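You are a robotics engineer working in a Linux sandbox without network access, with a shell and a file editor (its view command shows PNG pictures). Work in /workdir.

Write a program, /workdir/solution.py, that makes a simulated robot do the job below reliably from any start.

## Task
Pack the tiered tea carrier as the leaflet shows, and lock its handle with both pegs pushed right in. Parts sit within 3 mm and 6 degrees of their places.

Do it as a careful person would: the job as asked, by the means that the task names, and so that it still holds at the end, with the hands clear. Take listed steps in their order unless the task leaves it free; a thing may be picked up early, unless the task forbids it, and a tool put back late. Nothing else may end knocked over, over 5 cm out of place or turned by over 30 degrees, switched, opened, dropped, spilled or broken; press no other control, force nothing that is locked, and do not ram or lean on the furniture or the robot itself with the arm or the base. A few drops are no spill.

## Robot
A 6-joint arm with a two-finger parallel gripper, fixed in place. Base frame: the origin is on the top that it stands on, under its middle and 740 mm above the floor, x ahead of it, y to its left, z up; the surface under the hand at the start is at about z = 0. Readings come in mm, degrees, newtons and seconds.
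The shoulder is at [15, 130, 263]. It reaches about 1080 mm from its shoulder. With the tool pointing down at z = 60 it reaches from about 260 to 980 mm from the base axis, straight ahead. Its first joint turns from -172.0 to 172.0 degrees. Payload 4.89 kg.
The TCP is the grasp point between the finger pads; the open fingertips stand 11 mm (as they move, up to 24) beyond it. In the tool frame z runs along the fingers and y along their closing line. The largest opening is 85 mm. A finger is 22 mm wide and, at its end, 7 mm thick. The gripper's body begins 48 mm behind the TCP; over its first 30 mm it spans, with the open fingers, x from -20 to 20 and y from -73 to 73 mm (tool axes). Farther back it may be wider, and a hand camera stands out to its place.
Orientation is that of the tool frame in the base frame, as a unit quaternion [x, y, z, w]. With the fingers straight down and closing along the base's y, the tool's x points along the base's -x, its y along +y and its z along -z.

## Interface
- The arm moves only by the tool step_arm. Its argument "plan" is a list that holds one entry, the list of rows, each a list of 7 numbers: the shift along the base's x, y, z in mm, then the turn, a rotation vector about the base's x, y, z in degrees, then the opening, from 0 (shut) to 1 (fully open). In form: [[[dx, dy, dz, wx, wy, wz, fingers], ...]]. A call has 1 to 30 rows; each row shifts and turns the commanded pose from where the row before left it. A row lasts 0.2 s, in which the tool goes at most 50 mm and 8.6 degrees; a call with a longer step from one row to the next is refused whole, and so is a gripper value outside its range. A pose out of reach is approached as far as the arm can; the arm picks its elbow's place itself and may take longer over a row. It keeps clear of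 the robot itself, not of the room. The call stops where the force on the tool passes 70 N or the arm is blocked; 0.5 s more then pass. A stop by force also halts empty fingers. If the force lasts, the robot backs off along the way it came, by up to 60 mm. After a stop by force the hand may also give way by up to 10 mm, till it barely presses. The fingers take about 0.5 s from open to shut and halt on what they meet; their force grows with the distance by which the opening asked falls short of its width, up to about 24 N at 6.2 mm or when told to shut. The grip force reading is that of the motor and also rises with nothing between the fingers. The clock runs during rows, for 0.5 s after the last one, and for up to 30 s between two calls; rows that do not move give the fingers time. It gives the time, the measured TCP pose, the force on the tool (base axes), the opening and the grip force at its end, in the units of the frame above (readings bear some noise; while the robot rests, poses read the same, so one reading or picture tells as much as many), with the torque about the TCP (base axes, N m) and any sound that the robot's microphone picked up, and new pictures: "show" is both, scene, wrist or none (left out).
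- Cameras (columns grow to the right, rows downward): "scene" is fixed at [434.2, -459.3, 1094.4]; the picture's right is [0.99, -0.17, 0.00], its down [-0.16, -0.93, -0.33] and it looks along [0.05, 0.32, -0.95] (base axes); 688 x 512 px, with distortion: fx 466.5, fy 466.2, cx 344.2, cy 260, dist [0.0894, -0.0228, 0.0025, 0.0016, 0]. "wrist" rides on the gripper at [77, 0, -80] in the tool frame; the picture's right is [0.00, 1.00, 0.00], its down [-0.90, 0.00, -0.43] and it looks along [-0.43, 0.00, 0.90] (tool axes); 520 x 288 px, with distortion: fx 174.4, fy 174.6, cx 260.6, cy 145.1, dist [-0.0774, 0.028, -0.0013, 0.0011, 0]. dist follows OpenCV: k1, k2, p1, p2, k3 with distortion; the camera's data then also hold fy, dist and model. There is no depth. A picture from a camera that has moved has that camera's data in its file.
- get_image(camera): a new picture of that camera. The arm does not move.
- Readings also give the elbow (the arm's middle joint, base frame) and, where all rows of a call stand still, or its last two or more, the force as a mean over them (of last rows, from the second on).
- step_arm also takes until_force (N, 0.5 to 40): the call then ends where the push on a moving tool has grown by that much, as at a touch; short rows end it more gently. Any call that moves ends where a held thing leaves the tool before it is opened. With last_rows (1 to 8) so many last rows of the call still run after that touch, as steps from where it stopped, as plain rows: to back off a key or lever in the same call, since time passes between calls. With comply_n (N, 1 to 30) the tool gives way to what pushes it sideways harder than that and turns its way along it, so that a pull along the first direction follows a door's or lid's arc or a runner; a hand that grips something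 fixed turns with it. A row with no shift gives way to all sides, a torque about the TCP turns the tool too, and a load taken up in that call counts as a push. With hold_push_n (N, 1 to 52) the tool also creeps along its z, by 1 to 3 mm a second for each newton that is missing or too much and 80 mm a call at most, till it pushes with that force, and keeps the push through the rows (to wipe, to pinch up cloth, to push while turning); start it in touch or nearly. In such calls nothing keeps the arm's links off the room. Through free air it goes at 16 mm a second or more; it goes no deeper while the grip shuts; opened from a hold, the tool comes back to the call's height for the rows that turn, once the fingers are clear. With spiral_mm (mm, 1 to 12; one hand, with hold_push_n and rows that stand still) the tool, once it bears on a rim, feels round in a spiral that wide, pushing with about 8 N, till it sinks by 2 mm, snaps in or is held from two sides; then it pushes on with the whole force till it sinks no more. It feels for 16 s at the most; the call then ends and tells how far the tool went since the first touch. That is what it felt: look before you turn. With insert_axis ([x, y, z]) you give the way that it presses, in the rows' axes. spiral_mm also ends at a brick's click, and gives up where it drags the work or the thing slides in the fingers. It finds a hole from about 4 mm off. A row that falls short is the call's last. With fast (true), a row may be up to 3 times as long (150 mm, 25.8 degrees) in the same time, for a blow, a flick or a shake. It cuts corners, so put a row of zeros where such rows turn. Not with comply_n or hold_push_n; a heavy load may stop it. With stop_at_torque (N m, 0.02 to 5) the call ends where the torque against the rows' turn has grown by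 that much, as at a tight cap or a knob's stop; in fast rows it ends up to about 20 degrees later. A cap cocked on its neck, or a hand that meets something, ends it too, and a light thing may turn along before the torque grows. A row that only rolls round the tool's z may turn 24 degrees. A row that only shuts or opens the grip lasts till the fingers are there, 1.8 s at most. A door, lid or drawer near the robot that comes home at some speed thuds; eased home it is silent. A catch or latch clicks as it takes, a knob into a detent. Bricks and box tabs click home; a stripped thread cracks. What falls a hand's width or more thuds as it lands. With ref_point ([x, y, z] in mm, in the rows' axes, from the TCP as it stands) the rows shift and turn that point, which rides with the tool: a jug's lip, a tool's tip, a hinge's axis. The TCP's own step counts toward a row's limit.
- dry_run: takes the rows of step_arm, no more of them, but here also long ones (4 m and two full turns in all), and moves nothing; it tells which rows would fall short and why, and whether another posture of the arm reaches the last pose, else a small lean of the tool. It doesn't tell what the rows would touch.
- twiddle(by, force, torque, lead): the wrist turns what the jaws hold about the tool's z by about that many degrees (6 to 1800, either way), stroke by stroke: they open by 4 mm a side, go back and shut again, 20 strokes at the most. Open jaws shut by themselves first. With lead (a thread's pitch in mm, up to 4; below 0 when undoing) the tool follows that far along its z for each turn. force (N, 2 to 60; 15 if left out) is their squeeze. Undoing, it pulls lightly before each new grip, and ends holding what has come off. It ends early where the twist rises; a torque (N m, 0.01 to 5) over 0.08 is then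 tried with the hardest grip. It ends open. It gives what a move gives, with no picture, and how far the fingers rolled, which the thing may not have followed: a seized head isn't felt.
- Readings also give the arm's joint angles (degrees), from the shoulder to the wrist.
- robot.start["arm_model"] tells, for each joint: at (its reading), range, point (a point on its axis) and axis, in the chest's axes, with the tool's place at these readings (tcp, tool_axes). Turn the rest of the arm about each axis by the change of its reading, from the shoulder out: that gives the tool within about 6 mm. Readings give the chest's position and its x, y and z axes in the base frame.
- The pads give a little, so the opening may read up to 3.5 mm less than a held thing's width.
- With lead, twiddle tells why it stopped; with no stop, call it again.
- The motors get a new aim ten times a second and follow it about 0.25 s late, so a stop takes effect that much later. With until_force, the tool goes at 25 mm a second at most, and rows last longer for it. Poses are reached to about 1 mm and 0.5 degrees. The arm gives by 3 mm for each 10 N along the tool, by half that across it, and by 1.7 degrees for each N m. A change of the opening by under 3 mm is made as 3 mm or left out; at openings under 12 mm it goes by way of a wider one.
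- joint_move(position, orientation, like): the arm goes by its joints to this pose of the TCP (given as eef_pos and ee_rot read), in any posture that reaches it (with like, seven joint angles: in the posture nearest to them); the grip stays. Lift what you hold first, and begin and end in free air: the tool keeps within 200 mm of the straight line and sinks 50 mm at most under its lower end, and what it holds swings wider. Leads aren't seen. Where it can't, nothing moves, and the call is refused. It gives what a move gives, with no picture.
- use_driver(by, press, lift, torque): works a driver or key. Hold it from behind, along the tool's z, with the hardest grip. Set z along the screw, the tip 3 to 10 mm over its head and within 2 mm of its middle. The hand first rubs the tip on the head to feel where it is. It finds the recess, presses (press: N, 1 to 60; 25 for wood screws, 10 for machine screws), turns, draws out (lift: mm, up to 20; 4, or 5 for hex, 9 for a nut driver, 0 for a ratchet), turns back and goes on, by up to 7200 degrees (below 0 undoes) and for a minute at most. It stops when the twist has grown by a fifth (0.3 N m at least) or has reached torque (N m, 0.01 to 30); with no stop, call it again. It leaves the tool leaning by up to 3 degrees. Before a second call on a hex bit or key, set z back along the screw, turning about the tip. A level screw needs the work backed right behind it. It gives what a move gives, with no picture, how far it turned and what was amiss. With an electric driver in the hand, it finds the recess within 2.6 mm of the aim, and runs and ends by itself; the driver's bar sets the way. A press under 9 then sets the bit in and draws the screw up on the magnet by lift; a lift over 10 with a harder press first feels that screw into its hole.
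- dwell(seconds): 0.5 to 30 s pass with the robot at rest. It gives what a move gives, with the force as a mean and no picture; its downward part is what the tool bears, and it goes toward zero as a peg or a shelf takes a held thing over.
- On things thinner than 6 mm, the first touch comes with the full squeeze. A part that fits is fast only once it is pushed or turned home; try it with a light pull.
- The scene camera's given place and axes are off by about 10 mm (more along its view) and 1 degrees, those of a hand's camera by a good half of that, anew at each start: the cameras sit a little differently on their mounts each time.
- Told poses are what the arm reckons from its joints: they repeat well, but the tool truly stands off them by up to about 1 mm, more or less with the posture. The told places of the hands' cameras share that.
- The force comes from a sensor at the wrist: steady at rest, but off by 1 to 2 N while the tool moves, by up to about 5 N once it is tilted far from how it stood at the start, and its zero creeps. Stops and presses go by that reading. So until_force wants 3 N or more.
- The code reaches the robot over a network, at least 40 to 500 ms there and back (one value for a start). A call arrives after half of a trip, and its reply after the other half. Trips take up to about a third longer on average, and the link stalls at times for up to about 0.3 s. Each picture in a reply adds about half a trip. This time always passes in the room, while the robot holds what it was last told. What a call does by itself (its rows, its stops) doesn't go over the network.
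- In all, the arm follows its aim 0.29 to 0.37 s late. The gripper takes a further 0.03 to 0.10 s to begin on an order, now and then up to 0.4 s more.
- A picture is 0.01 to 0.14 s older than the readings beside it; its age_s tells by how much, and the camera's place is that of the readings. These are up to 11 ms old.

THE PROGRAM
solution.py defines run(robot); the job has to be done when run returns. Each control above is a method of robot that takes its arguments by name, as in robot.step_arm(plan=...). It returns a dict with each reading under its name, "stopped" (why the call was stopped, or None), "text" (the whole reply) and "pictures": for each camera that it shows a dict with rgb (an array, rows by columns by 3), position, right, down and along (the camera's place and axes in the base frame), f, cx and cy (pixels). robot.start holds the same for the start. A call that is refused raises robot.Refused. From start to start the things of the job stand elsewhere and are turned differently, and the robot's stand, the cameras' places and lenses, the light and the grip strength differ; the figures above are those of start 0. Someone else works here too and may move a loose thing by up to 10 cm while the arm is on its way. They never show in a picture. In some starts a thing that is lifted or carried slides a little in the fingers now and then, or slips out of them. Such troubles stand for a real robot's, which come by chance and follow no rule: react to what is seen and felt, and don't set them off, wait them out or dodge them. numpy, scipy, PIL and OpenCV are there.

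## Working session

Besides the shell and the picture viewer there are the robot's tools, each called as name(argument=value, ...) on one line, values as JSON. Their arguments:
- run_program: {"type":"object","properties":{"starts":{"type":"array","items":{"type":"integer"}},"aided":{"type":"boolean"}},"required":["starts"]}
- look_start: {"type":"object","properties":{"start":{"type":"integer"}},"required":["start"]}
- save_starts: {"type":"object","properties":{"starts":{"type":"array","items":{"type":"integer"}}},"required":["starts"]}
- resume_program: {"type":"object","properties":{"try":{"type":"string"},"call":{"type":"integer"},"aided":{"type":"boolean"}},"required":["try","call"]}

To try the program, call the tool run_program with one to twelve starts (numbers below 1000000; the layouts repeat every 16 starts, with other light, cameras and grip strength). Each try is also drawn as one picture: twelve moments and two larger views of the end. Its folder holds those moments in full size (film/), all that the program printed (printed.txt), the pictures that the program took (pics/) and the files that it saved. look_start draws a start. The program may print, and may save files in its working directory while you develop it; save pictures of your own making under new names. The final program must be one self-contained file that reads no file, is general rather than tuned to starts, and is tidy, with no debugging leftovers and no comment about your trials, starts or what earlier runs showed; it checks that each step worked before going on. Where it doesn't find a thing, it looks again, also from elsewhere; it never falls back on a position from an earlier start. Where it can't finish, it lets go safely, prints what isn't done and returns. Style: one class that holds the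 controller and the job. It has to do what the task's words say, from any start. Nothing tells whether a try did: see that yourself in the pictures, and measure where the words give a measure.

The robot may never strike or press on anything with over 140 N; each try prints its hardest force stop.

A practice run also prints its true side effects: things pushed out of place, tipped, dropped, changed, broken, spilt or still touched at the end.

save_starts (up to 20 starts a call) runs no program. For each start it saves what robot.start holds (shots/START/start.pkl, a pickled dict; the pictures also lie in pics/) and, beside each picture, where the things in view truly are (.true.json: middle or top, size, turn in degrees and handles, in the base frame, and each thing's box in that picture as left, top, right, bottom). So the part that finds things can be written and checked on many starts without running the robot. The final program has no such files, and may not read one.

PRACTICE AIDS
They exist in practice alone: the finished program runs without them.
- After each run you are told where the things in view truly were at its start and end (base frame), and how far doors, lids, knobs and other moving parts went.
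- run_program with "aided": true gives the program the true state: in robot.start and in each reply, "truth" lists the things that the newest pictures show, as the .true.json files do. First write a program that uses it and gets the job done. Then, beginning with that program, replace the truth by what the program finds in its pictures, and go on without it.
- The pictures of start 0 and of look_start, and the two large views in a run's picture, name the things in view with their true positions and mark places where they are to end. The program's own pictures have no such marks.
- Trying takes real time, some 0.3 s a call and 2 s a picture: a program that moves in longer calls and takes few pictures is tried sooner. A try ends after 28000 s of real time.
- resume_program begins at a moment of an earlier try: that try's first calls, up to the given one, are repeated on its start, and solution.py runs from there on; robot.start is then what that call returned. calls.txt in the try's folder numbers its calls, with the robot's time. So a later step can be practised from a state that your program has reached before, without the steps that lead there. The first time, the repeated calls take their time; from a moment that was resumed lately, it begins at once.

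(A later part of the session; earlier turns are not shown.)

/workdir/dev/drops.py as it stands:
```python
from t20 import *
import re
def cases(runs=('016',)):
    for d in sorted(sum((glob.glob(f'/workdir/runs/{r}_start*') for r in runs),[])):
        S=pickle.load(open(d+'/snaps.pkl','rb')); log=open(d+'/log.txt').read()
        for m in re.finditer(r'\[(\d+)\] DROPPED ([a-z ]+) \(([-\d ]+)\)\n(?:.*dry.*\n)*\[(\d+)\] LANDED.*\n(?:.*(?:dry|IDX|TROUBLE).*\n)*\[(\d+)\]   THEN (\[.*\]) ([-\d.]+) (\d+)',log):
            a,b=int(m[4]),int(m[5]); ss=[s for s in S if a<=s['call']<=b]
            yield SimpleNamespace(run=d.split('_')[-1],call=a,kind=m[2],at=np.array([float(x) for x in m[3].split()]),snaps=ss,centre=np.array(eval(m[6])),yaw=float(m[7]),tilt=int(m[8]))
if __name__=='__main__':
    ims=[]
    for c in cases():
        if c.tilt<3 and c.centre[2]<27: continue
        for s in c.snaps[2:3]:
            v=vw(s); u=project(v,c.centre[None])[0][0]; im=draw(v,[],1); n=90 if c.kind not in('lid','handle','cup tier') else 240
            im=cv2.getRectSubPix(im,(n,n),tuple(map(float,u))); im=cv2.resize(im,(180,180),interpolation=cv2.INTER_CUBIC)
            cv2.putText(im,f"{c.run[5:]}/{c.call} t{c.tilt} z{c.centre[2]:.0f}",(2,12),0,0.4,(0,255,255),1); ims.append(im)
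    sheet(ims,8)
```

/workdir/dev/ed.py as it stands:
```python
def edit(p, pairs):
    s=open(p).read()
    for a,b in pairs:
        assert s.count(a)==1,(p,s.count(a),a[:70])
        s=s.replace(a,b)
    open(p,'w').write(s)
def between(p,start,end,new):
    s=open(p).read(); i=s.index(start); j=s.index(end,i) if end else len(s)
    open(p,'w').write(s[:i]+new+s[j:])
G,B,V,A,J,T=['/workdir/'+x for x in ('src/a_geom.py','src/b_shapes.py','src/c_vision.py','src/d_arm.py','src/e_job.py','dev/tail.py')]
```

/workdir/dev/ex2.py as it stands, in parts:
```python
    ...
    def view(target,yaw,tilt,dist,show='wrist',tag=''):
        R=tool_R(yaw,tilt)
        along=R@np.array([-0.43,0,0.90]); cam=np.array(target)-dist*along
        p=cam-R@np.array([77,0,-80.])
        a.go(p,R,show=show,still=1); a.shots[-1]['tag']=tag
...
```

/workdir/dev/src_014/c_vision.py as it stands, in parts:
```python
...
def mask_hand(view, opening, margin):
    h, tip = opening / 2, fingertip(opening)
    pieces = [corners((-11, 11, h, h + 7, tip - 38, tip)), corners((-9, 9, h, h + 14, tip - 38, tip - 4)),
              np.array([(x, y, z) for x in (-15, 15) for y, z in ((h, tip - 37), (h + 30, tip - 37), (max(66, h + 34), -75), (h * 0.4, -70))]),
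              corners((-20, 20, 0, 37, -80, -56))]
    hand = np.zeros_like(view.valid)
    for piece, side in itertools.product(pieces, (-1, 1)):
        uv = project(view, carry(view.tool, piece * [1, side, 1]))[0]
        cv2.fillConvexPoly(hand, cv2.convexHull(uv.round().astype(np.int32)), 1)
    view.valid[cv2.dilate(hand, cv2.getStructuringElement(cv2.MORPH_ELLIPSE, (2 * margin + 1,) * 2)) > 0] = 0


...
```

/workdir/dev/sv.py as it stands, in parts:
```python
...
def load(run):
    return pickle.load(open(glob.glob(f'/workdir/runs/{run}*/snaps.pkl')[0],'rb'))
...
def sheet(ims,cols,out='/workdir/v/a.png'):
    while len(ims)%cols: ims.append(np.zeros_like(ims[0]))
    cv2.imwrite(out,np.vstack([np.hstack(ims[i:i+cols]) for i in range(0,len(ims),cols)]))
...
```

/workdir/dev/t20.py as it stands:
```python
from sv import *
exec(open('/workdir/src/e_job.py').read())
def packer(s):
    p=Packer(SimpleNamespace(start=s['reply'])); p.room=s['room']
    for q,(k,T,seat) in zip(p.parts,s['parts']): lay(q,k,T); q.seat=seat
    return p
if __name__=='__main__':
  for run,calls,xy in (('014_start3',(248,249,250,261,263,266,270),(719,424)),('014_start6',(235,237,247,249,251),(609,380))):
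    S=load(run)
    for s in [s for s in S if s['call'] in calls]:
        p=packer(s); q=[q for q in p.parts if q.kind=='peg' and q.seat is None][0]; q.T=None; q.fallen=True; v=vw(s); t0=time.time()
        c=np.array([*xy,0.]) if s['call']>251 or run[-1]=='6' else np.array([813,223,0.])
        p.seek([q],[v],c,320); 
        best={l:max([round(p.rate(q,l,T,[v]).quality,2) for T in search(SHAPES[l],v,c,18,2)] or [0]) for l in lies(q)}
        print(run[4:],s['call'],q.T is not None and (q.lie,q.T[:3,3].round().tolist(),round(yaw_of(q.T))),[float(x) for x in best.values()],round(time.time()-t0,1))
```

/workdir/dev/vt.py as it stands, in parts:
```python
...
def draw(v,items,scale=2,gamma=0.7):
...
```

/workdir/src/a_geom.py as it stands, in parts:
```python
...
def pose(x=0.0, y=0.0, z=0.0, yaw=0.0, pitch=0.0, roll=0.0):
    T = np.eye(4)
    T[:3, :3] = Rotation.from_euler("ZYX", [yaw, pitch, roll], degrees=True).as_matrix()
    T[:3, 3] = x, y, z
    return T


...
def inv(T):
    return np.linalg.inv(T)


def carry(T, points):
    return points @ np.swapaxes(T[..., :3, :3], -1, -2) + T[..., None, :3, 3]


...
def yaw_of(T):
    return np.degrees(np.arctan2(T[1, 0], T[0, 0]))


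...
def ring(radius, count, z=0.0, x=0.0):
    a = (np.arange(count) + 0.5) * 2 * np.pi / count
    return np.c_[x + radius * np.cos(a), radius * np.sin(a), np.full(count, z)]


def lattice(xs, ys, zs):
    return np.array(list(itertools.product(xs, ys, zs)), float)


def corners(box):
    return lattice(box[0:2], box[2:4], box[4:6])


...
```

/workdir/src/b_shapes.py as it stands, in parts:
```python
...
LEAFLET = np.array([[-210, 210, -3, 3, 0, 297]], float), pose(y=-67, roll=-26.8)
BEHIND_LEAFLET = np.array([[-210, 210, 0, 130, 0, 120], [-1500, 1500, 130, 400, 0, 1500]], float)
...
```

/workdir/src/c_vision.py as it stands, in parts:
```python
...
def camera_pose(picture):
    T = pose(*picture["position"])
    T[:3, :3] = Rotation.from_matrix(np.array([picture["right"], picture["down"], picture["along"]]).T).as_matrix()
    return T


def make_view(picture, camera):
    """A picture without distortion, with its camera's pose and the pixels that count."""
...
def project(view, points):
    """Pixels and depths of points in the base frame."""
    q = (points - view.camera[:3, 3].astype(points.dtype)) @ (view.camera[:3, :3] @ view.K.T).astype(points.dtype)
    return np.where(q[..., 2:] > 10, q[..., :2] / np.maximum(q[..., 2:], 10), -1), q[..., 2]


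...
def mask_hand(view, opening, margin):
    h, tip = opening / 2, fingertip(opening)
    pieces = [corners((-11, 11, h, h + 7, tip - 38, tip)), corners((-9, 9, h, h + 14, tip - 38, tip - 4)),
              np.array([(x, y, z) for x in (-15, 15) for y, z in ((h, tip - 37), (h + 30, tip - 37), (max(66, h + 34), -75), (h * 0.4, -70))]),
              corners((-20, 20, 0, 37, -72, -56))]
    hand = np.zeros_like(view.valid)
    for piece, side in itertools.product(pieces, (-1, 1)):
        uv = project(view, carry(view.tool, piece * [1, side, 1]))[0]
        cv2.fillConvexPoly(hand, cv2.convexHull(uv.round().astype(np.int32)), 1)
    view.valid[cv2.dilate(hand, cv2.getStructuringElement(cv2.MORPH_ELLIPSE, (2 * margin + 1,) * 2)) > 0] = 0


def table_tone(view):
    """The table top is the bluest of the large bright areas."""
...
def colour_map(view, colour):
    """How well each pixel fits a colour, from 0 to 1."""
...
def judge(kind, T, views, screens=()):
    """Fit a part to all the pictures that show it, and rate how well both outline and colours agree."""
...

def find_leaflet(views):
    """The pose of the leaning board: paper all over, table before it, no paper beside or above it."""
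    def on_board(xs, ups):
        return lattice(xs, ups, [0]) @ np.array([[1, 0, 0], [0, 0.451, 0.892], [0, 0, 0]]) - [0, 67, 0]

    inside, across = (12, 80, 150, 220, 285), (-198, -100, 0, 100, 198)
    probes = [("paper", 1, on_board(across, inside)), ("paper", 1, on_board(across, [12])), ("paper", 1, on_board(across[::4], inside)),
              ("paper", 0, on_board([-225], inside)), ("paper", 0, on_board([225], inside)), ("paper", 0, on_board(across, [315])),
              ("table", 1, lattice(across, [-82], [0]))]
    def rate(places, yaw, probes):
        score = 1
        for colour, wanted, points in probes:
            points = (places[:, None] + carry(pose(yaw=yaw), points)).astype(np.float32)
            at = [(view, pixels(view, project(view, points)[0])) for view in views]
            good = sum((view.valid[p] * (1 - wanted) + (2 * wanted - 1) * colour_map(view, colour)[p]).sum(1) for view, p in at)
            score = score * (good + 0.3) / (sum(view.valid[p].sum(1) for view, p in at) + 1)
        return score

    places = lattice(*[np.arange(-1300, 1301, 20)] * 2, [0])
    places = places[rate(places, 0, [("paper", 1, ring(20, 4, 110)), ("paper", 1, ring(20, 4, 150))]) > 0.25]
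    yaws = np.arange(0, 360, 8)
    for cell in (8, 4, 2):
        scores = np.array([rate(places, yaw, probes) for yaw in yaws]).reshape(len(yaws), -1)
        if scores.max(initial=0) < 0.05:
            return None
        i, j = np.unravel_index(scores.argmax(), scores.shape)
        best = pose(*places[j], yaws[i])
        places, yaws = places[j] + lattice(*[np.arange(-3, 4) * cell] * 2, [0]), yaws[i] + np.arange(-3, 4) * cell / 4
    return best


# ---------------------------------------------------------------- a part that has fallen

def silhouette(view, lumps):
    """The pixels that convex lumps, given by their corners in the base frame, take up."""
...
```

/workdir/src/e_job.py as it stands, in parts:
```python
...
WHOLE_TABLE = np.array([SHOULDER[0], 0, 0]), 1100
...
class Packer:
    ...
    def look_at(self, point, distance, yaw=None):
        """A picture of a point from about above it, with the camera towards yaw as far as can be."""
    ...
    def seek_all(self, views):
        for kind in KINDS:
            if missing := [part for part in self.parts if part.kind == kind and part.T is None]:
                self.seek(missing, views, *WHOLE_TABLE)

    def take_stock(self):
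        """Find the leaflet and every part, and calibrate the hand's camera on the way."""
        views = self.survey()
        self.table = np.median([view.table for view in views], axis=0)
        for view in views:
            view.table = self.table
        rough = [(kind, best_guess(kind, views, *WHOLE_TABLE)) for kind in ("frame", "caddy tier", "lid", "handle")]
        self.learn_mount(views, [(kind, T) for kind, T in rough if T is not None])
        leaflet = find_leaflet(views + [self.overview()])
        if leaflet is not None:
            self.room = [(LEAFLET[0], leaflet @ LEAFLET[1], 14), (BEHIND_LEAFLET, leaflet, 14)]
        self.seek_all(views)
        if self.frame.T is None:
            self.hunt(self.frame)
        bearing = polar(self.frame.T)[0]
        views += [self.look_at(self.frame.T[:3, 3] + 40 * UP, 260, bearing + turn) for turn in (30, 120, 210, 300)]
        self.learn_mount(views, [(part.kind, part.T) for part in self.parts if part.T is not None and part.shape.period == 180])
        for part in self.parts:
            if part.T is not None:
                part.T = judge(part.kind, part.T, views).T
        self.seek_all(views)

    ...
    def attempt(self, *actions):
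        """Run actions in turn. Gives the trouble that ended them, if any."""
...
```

View /workdir/v/a.png

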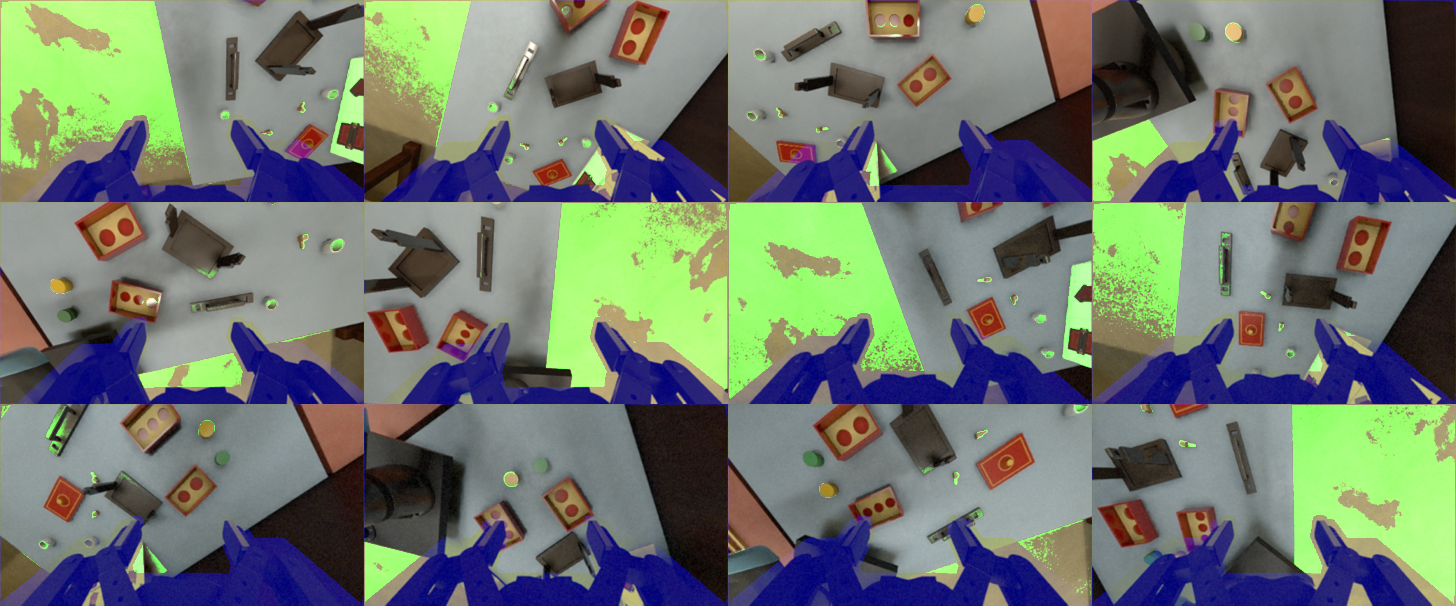

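```bash
cd /workdir/dev; export OMP_NUM_THREADS=1 OPENBLAS_NUM_THREADS=1; python3 - <<'E'
exec(open('/workdir/dev/ed.py').read())
edit(V,[('''              corners((-20, 20, 0, 37, -72, -56))]''','''              corners((-20, 20, 0, 37, -80, -56))]'''),
('''        uv = project(view, carry(view.tool, piece * [1, side, 1]))[0]
''','''        ahead = carry(inv(view.camera) @ view.tool, piece * [1, side, 1]).clip([-np.inf, -np.inf, 11])
        uv = project(view, carry(view.camera, ahead))[0]
''')])
E
ls ../runs/016_start3/pics | head -20 | tr '\n' ' '; cat data.py | head -30
cat > t24.py <<'E'
from drops import *
import json
def overview(d):
    f=sorted(glob.glob(d+'/pics/*_scene.png')); f=[x for x in f if not x.endswith('000_scene.png')][0]
    j=json.load(open(f[:-4]+'.json')); return f,j
if __name__=='__main__': print(overview('/workdir/runs/016_start3'))
E
python3 t24.py
```

```text
000_scene.json 000_scene.png 000_wrist.json 000_wrist.png 002_wrist.json 002_wrist.png 005_wrist.json 005_wrist.png 007_wrist.json 007_wrist.png 010_wrist.json 010_wrist.png 013_wrist.json 013_wrist.png 015_wrist.json 015_wrist.png 017_scene.json 017_scene.png 020_wrist.json 020_wrist.png import pickle,glob,json,numpy as np
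def survey(s):
    f=glob.glob(f'/workdir/runs/00[67]_start{s}/shots.pkl')[0]
    return pickle.load(open(f,'rb'))
def layout(s):
    S=survey(16+s%16); out=[]
    for r in S:
        for t in r['truth']:
            if not any(o['name']==t['name'] and np.linalg.norm(np.subtract(o['centre'],t['centre']))<10 for o in out): out.append(t)
    return out
('/workdir/runs/016_start3/pics/017_scene.png', {'position': [611.8, -106.7, 1150.0], 'right': [0.981, 0.194, 0.0], 'down': [0.1862, -0.9412, -0.2818], 'along': [-0.0547, 0.2765, -0.9595], 'f': 550.1, 'cx': 344.2, 'cy': 260.0, 'fy': 549.7, 'dist': [0.0894, -0.0228, 0.0025, 0.0016, 0], 'model': 'radial', 'age_s': 0.043})
```

```bash
cd /workdir/dev; export OMP_NUM_THREADS=1 OPENBLAS_NUM_THREADS=1; cat > t24.py <<'E'
from drops import *
import json
def overview(d):
    f=sorted(glob.glob(d+'/pics/*_scene.png')); f=[x for x in f if not x.endswith('000_scene.png')][0]
    j=json.load(open(f[:-4]+'.json')); j['rgb']=cv2.imread(f)[...,::-1]; v=make_view(j,camera_pose(j)); v.table=table_tone(v); return v
if __name__=='__main__':
    ims=[]
    for r in ('016_start3','016_start5','016_start7','016_start8'):
        v=overview('/workdir/runs/'+r); im=draw(v,[],0.6); ims.append(im.copy()); im[...,1]=np.maximum(im[...,1],cv2.resize(colour_map(v,'paper'),im.shape[1::-1])*255); ims.append(im)
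    sheet(ims,4)
E
python3 t24.py
```

```text
(no output)
```

View /workdir/v/a.png

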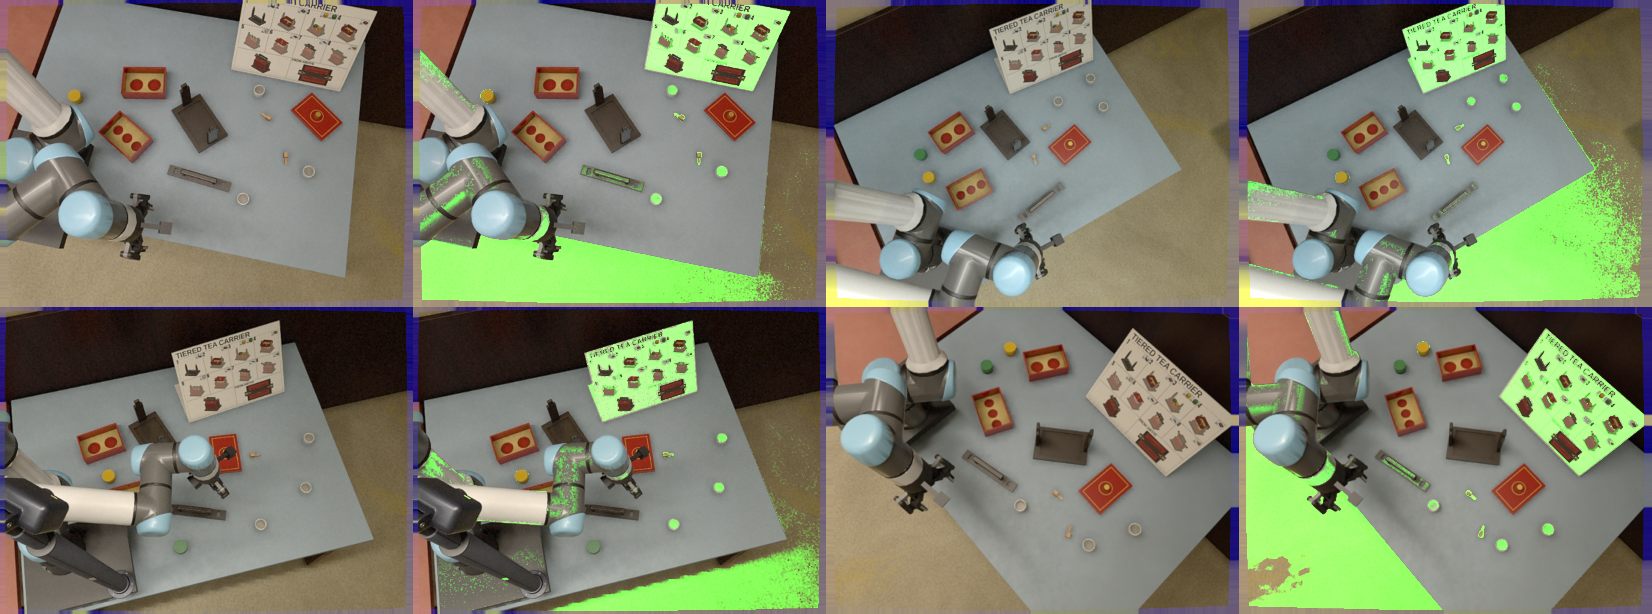

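```bash
cd /workdir/dev; export OMP_NUM_THREADS=1 OPENBLAS_NUM_THREADS=1; cat > t25.py <<'E'
from t24 import *
src=open('/workdir/src/c_vision.py').read(); src=src[src.index('def find_leaflet'):src.index('# ---------------------------------------------------------------- a part that has fallen')]
src=src.replace("if scores.max(initial=0) < 0.05:","SC.append(round(float(scores.max(initial=0)),2))\n        if scores.max(initial=0) < 0.001:")
exec(src)
for d in sorted(glob.glob('/workdir/runs/01[456]_start*')):
    S=pickle.load(open(d+'/snaps.pkl','rb')); t=next((t for s in S for t in s['reply'].get('truth',[]) if 'leaflet' in t['name']),None)
    if d[14:17]=='014' and int(d.split('start')[1])<12: continue
    V=[vw(dict(s,mount=S[10]['mount'],table=S[10]['table'])) for s in S[:6]]; O=overview(d); out=[]
    for views in (V+[O],[O]):
        SC=[]; T=find_leaflet(views); e=None if T is None else inv(pose(*t['centre'][:2],0,t['yaw']))@T
        out.append((SC,e is not None and [round(x) for x in (*e[:2,3],yaw_of(e))]))
    print(d[14:],*out)
E
python3 t25.py
```

```text
014_start13 ([0.2, 0.28, 0.37], [13, -25, 2]) ([0.17, 0.31, 0.35], [17, -13, -3])
014_start14 ([0.15, 0.22, 0.22], [-2, -13, 1]) ([0.28, 0.47, 0.47], [-5, -10, -2])
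014_start15 ([0.08, 0.14, 0.15], [-2, -29, 0]) ([0.06, 0.15, 0.15], [-2, -41, 0])
014_start17 ([0.11, 0.32, 0.44], [2, -27, 0]) ([0.12, 0.3, 0.41], [-10, -26, 0])
015_start0 ([0.09, 0.27, 0.33], [-8, -23, -1]) ([0.22, 0.44, 0.46], [-5, -19, -2])
015_start1 ([0.05, 0.26, 0.28], [-6, -31, 0]) ([0.13, 0.32, 0.37], [-22, -30, 0])
015_start12 ([0.17, 0.41, 0.45], [-4, -27, -1]) ([0.27, 0.44, 0.45], [3, -49, -1])
015_start16 ([0.14, 0.27, 0.41], [-5, -19, -1]) ([0.25, 0.38, 0.41], [-5, -19, -1])
015_start2 ([0.22, 0.51, 0.55], [1, -25, 0]) ([0.32, 0.43, 0.45], [7, -37, -2])
015_start9 ([0.21, 0.35, 0.42], [1, -21, 0]) ([0.27, 0.46, 0.46], [-8, -18, -1])
016_start10 ([0.18, 0.32, 0.33], [2, -35, -1]) ([0.09, 0.41, 0.43], [6, -47, -1])
016_start11 ([0.05, 0.17, 0.18], [-7, -21, -1]) ([0.06, 0.22, 0.33], [-19, -9, 0])
016_start3 ([0.05, 0.1, 0.12], [24, 14, 1]) ([0.08, 0.32, 0.32], [16, 14, 1])
016_start4 ([0.13, 0.6, 0.6], [-1, -26, -1]) ([0.12, 0.43, 0.45], [8, -23, -1])
016_start5 ([0.07, 0.2, 0.2], [-17, -14, 0]) ([0.22, 0.42, 0.42], [-18, -9, -2])
016_start6 ([0.15, 0.44, 0.48], [10, -28, -2]) ([0.13, 0.44, 0.44], [10, -32, -1])
016_start7 ([0.06, 0.11, 0.14], [15, -40, -6]) ([0.15, 0.44, 0.44], [25, -57, -1])
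016_start8 ([0.17, 0.17, 0.17], [11, -6, 3]) ([0.26, 0.43, 0.43], [16, -10, 0])
```

```bash
cd /workdir/dev; export OMP_NUM_THREADS=1 OPENBLAS_NUM_THREADS=1; python3 - <<'E'
exec(open('/workdir/dev/ed.py').read())
edit(V,[("def find_leaflet(views):","def find_leaflet(views, centre, radius):"),
('''    places = lattice(*[np.arange(-1300, 1301, 20)] * 2, [0])
''','''    places = centre + lattice(*[np.arange(-radius, radius + 1, 16)] * 2, [0])
'''),
("    yaws = np.arange(0, 360, 8)\n    for cell in (8, 4, 2):","    yaws = np.arange(0, 360, 6)\n    for cell, least in ((8, 0.01), (4, 0.04), (2, 0.06)):"),
("scores.max(initial=0) < 0.05:","scores.max(initial=0) < least:")])
edit(J,[('''        leaflet = find_leaflet(views + [self.overview()])
        if leaflet is not None:
            self.room = [(LEAFLET[0], leaflet @ LEAFLET[1], 14), (BEHIND_LEAFLET, leaflet, 14)]
        self.seek_all(views)
''','''        self.mind_leaflet([self.overview()], WHOLE_TABLE[0], 1300) or self.mind_leaflet(views, WHOLE_TABLE[0], 1300)
        self.seek_all(views)
        if self.room:
            leaflet = self.room[1][1]
            self.attempt(lambda: views.append(self.look_at((leaflet @ pose(y=-130))[:3, 3], 380)))
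            self.mind_leaflet(views, leaflet[:3, 3], 80)
'''),
('''    def take_stock(self):''','''    def mind_leaflet(self, views, centre, radius):
        """Look for the leaflet, so as to keep clear of it and of the wall behind it. Tells whether it was seen."""
        leaflet = find_leaflet(views, centre, radius)
        if leaflet is not None:
            self.room = [(LEAFLET[0], leaflet @ LEAFLET[1], 14), (BEHIND_LEAFLET, leaflet, 14)]
        return leaflet is not None

    def take_stock(self):''')])
edit(J,[('''        self.mind_leaflet([self.overview()], WHOLE_TABLE[0], 1300) or self.mind_leaflet(views, WHOLE_TABLE[0], 1300)
''','''        if not self.mind_leaflet([self.overview()], WHOLE_TABLE[0], 1300):
            self.mind_leaflet(views, WHOLE_TABLE[0], 1300)
''')])
E
cat > t25.py <<'E'
from t24 import *
for d in sorted(glob.glob('/workdir/runs/01[456]_start*')):
    S=pickle.load(open(d+'/snaps.pkl','rb')); t=next((t for s in S for t in s['reply'].get('truth',[]) if 'leaflet' in t['name']),None)
    if d[14:17]=='014' and int(d.split('start')[1])<12: continue
    V=[vw(dict(s,mount=S[10]['mount'],table=S[10]['table'])) for s in S[:10]]; O=overview(d); out=[]; t0=time.time()
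    A=find_leaflet([O],np.array([60,0,0.]),1300); t1=time.time()-t0
    for T in (A,find_leaflet(V,A[:3,3],80)):
        e=None if T is None else inv(pose(*t['centre'][:2],0,t['yaw']))@T
        out.append(e is not None and [round(x) for x in (*e[:2,3],yaw_of(e))])
    print(d[14:],*out,round(t1,1))
E
python3 t25.py
```

```text
014_start13 [17, -13, -3] [13, -25, 2] 0.3
014_start14 [-5, -10, -2] [0, -33, -1] 0.3
014_start15 [-2, -41, 0] [-2, -29, 0] 0.3
014_start17 [-10, -26, 0] [2, -27, 0] 0.3
015_start0 [-5, -19, -2] [13, -30, 0] 0.3
015_start1 [-22, -30, 0] [-2, -31, 0] 0.3
015_start12 [-6, -47, -2] [-7, -30, -1] 0.3
015_start16 [-5, -19, -1] [-7, -28, -2] 0.3
015_start2 [16, -34, -3] [-1, -28, 0] 0.3
015_start9 [-8, -18, -1] [3, -30, 0] 0.3
016_start10 [6, -47, -1] [-10, -31, -1] 0.3
016_start11 [-19, -9, 0] [-2, -29, 0] 0.2
016_start3 [16, 14, 1] False 0.3
016_start4 [8, -23, -1] [2, -29, 0] 0.3
016_start5 [-18, -9, -2] [-7, -33, 1] 0.4
016_start6 [10, -32, -1] False 0.2
016_start7 [25, -57, -1] False 0.3
016_start8 [16, -10, 0] False 0.3
```

```bash
cd /workdir/dev; export OMP_NUM_THREADS=1 OPENBLAS_NUM_THREADS=1; cat > t26.py <<'E'
from t24 import *
src=open('/workdir/src/c_vision.py').read(); src=src[src.index('def find_leaflet'):src.index('    places = centre + lattice(*[np.arange(-radius')]
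exec(src+"    return [round(float(rate(centre[:3,3][None],yaw_of(centre),[p])[0]),2) for p in probes+[('paper', 1, ring(20, 4, 110)), ('paper', 1, ring(20, 4, 150))]]")
ims=[]
for r in ('016_start3','016_start6','016_start7','016_start8','016_start4'):
    S=load(r); t=next((t for s in S for t in s['reply'].get('truth',[]) if 'leaflet' in t['name']),None)
    V=[vw(dict(s,mount=S[10]['mount'],table=S[10]['table'])) for s in S[:10]]; T=pose(*t['centre'][:2],0,t['yaw'])@pose(y=-29)
    print(r,find_leaflet(V,T,0))
    sil=[silhouette(v,carry(T@LEAFLET[1],corners(LEAFLET[0][0])[None])) for v in V]
    for i in np.argsort([-(m*v.valid).sum() for m,v in zip(sil,V)])[:2]:
        v=V[i]; im=draw(v,[],.7); im[...,1]=np.maximum(im[...,1],cv2.resize(colour_map(v,'paper'),im.shape[1::-1])*255); cv2.drawContours(im,cv2.findContours(cv2.resize(sil[i],im.shape[1::-1]),0,1)[0],-1,(0,0,255)); ims.append(im)
sheet(ims,4)
E
python3 t26.py
```

```text
016_start3 [0.89, 0.95, 0.94, 0.8, 0.77, 0.3, 0.95, 0.3, 0.3]
016_start6 [0.88, 0.94, 0.91, 0.62, 0.3, 0.3, 0.96, 0.3, 0.3]
016_start7 [0.85, 0.86, 0.92, 0.87, 0.3, 0.3, 0.96, 0.81, 0.3]
016_start8 [0.86, 0.97, 0.97, 0.85, 0.86, 0.3, 0.97, 0.3, 0.3]
016_start4 [0.88, 0.96, 0.95, 0.84, 0.84, 0.3, 0.98, 0.92, 0.88]/workdir/dev/t26.py:10: RuntimeWarning: overflow encountered in scalar negative
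  for i in np.argsort([-(m*v.valid).sum() for m,v in zip(sil,V)])[:2]:
```

View /workdir/v/a.png

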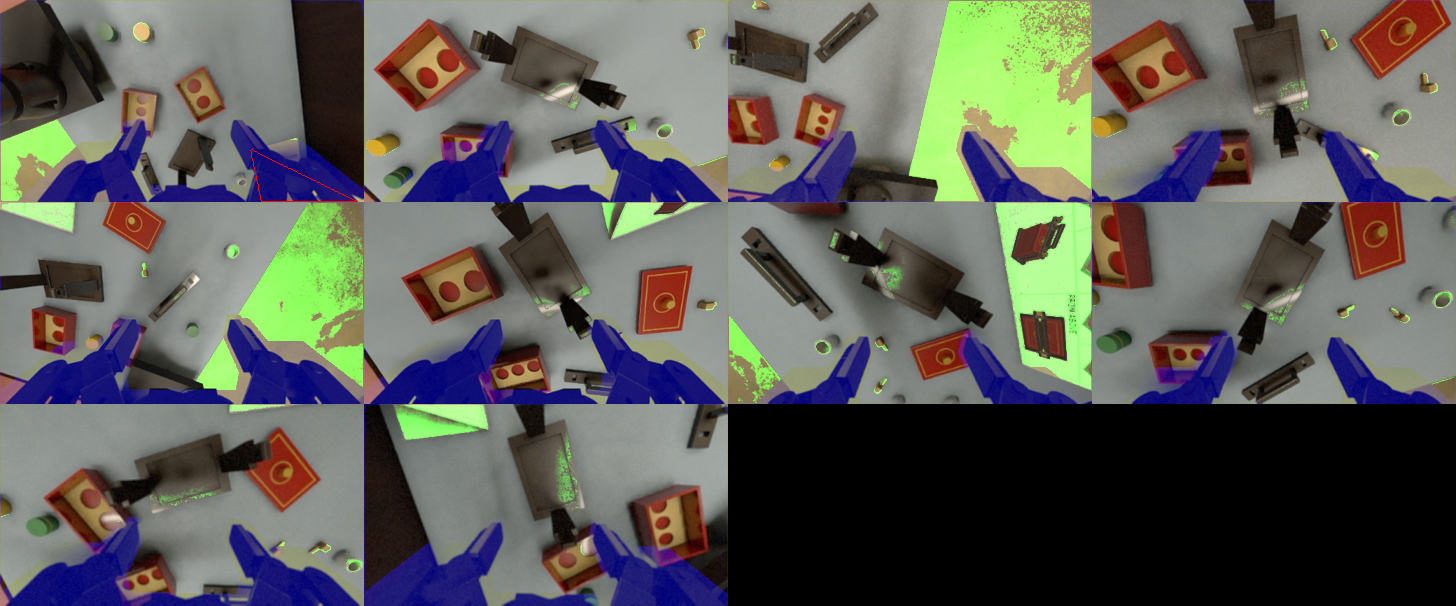

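```bash
cd /workdir/dev; export OMP_NUM_THREADS=1 OPENBLAS_NUM_THREADS=1; python3 - <<'E'
exec(open('/workdir/dev/ed.py').read())
edit(V,[('''    places = places[rate(places, 0, [("paper", 1, ring(20, 4, 110)), ("paper", 1, ring(20, 4, 150))]) > 0.25]
''','''    if radius > 100:
        places = places[rate(places, 0, [("paper", 1, ring(20, 4, 110)), ("paper", 1, ring(20, 4, 150))]) > 0.25]
''')])
E
cat > t27.py <<'E'
from drops import *
rows=[]
for c in cases():
    if 'caddy' not in c.kind or c.tilt not in (0,180): continue
    V=[vw(x) for x in c.snaps[1:]]; T=judge(c.kind,pose(*c.centre[:2],max(0,c.centre[2]-17)),V).T; row=[]
    for v in V:
        out=ring(1,90); sight=v.camera[:3,3]-carry(T,ring(23.7,90,16)); f=(out*sight).sum(1)/np.linalg.norm(sight,axis=1); k=np.roll(np.arange(90),15-f.argmax())[:31]
        uv=np.float32([project(v,carry(T,ring(23.7,90,z)))[0][k] for z in np.arange(36,-3.1,-.5)])
        im=cv2.remap(v.rgb,uv[...,0],uv[...,1],cv2.INTER_CUBIC); im=im/np.median(im.max(2))*150
        row.append(cv2.resize(im[...,::-1].clip(0,255).astype(np.uint8),(100,158)))
    im=np.hstack(row); cv2.putText(im,f'{c.run} {c.tilt}',(2,12),0,.45,(0,0,255),1); rows.append(im)
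sheet(rows,5)
E
python3 t27.py
```

```text
(no output)
```

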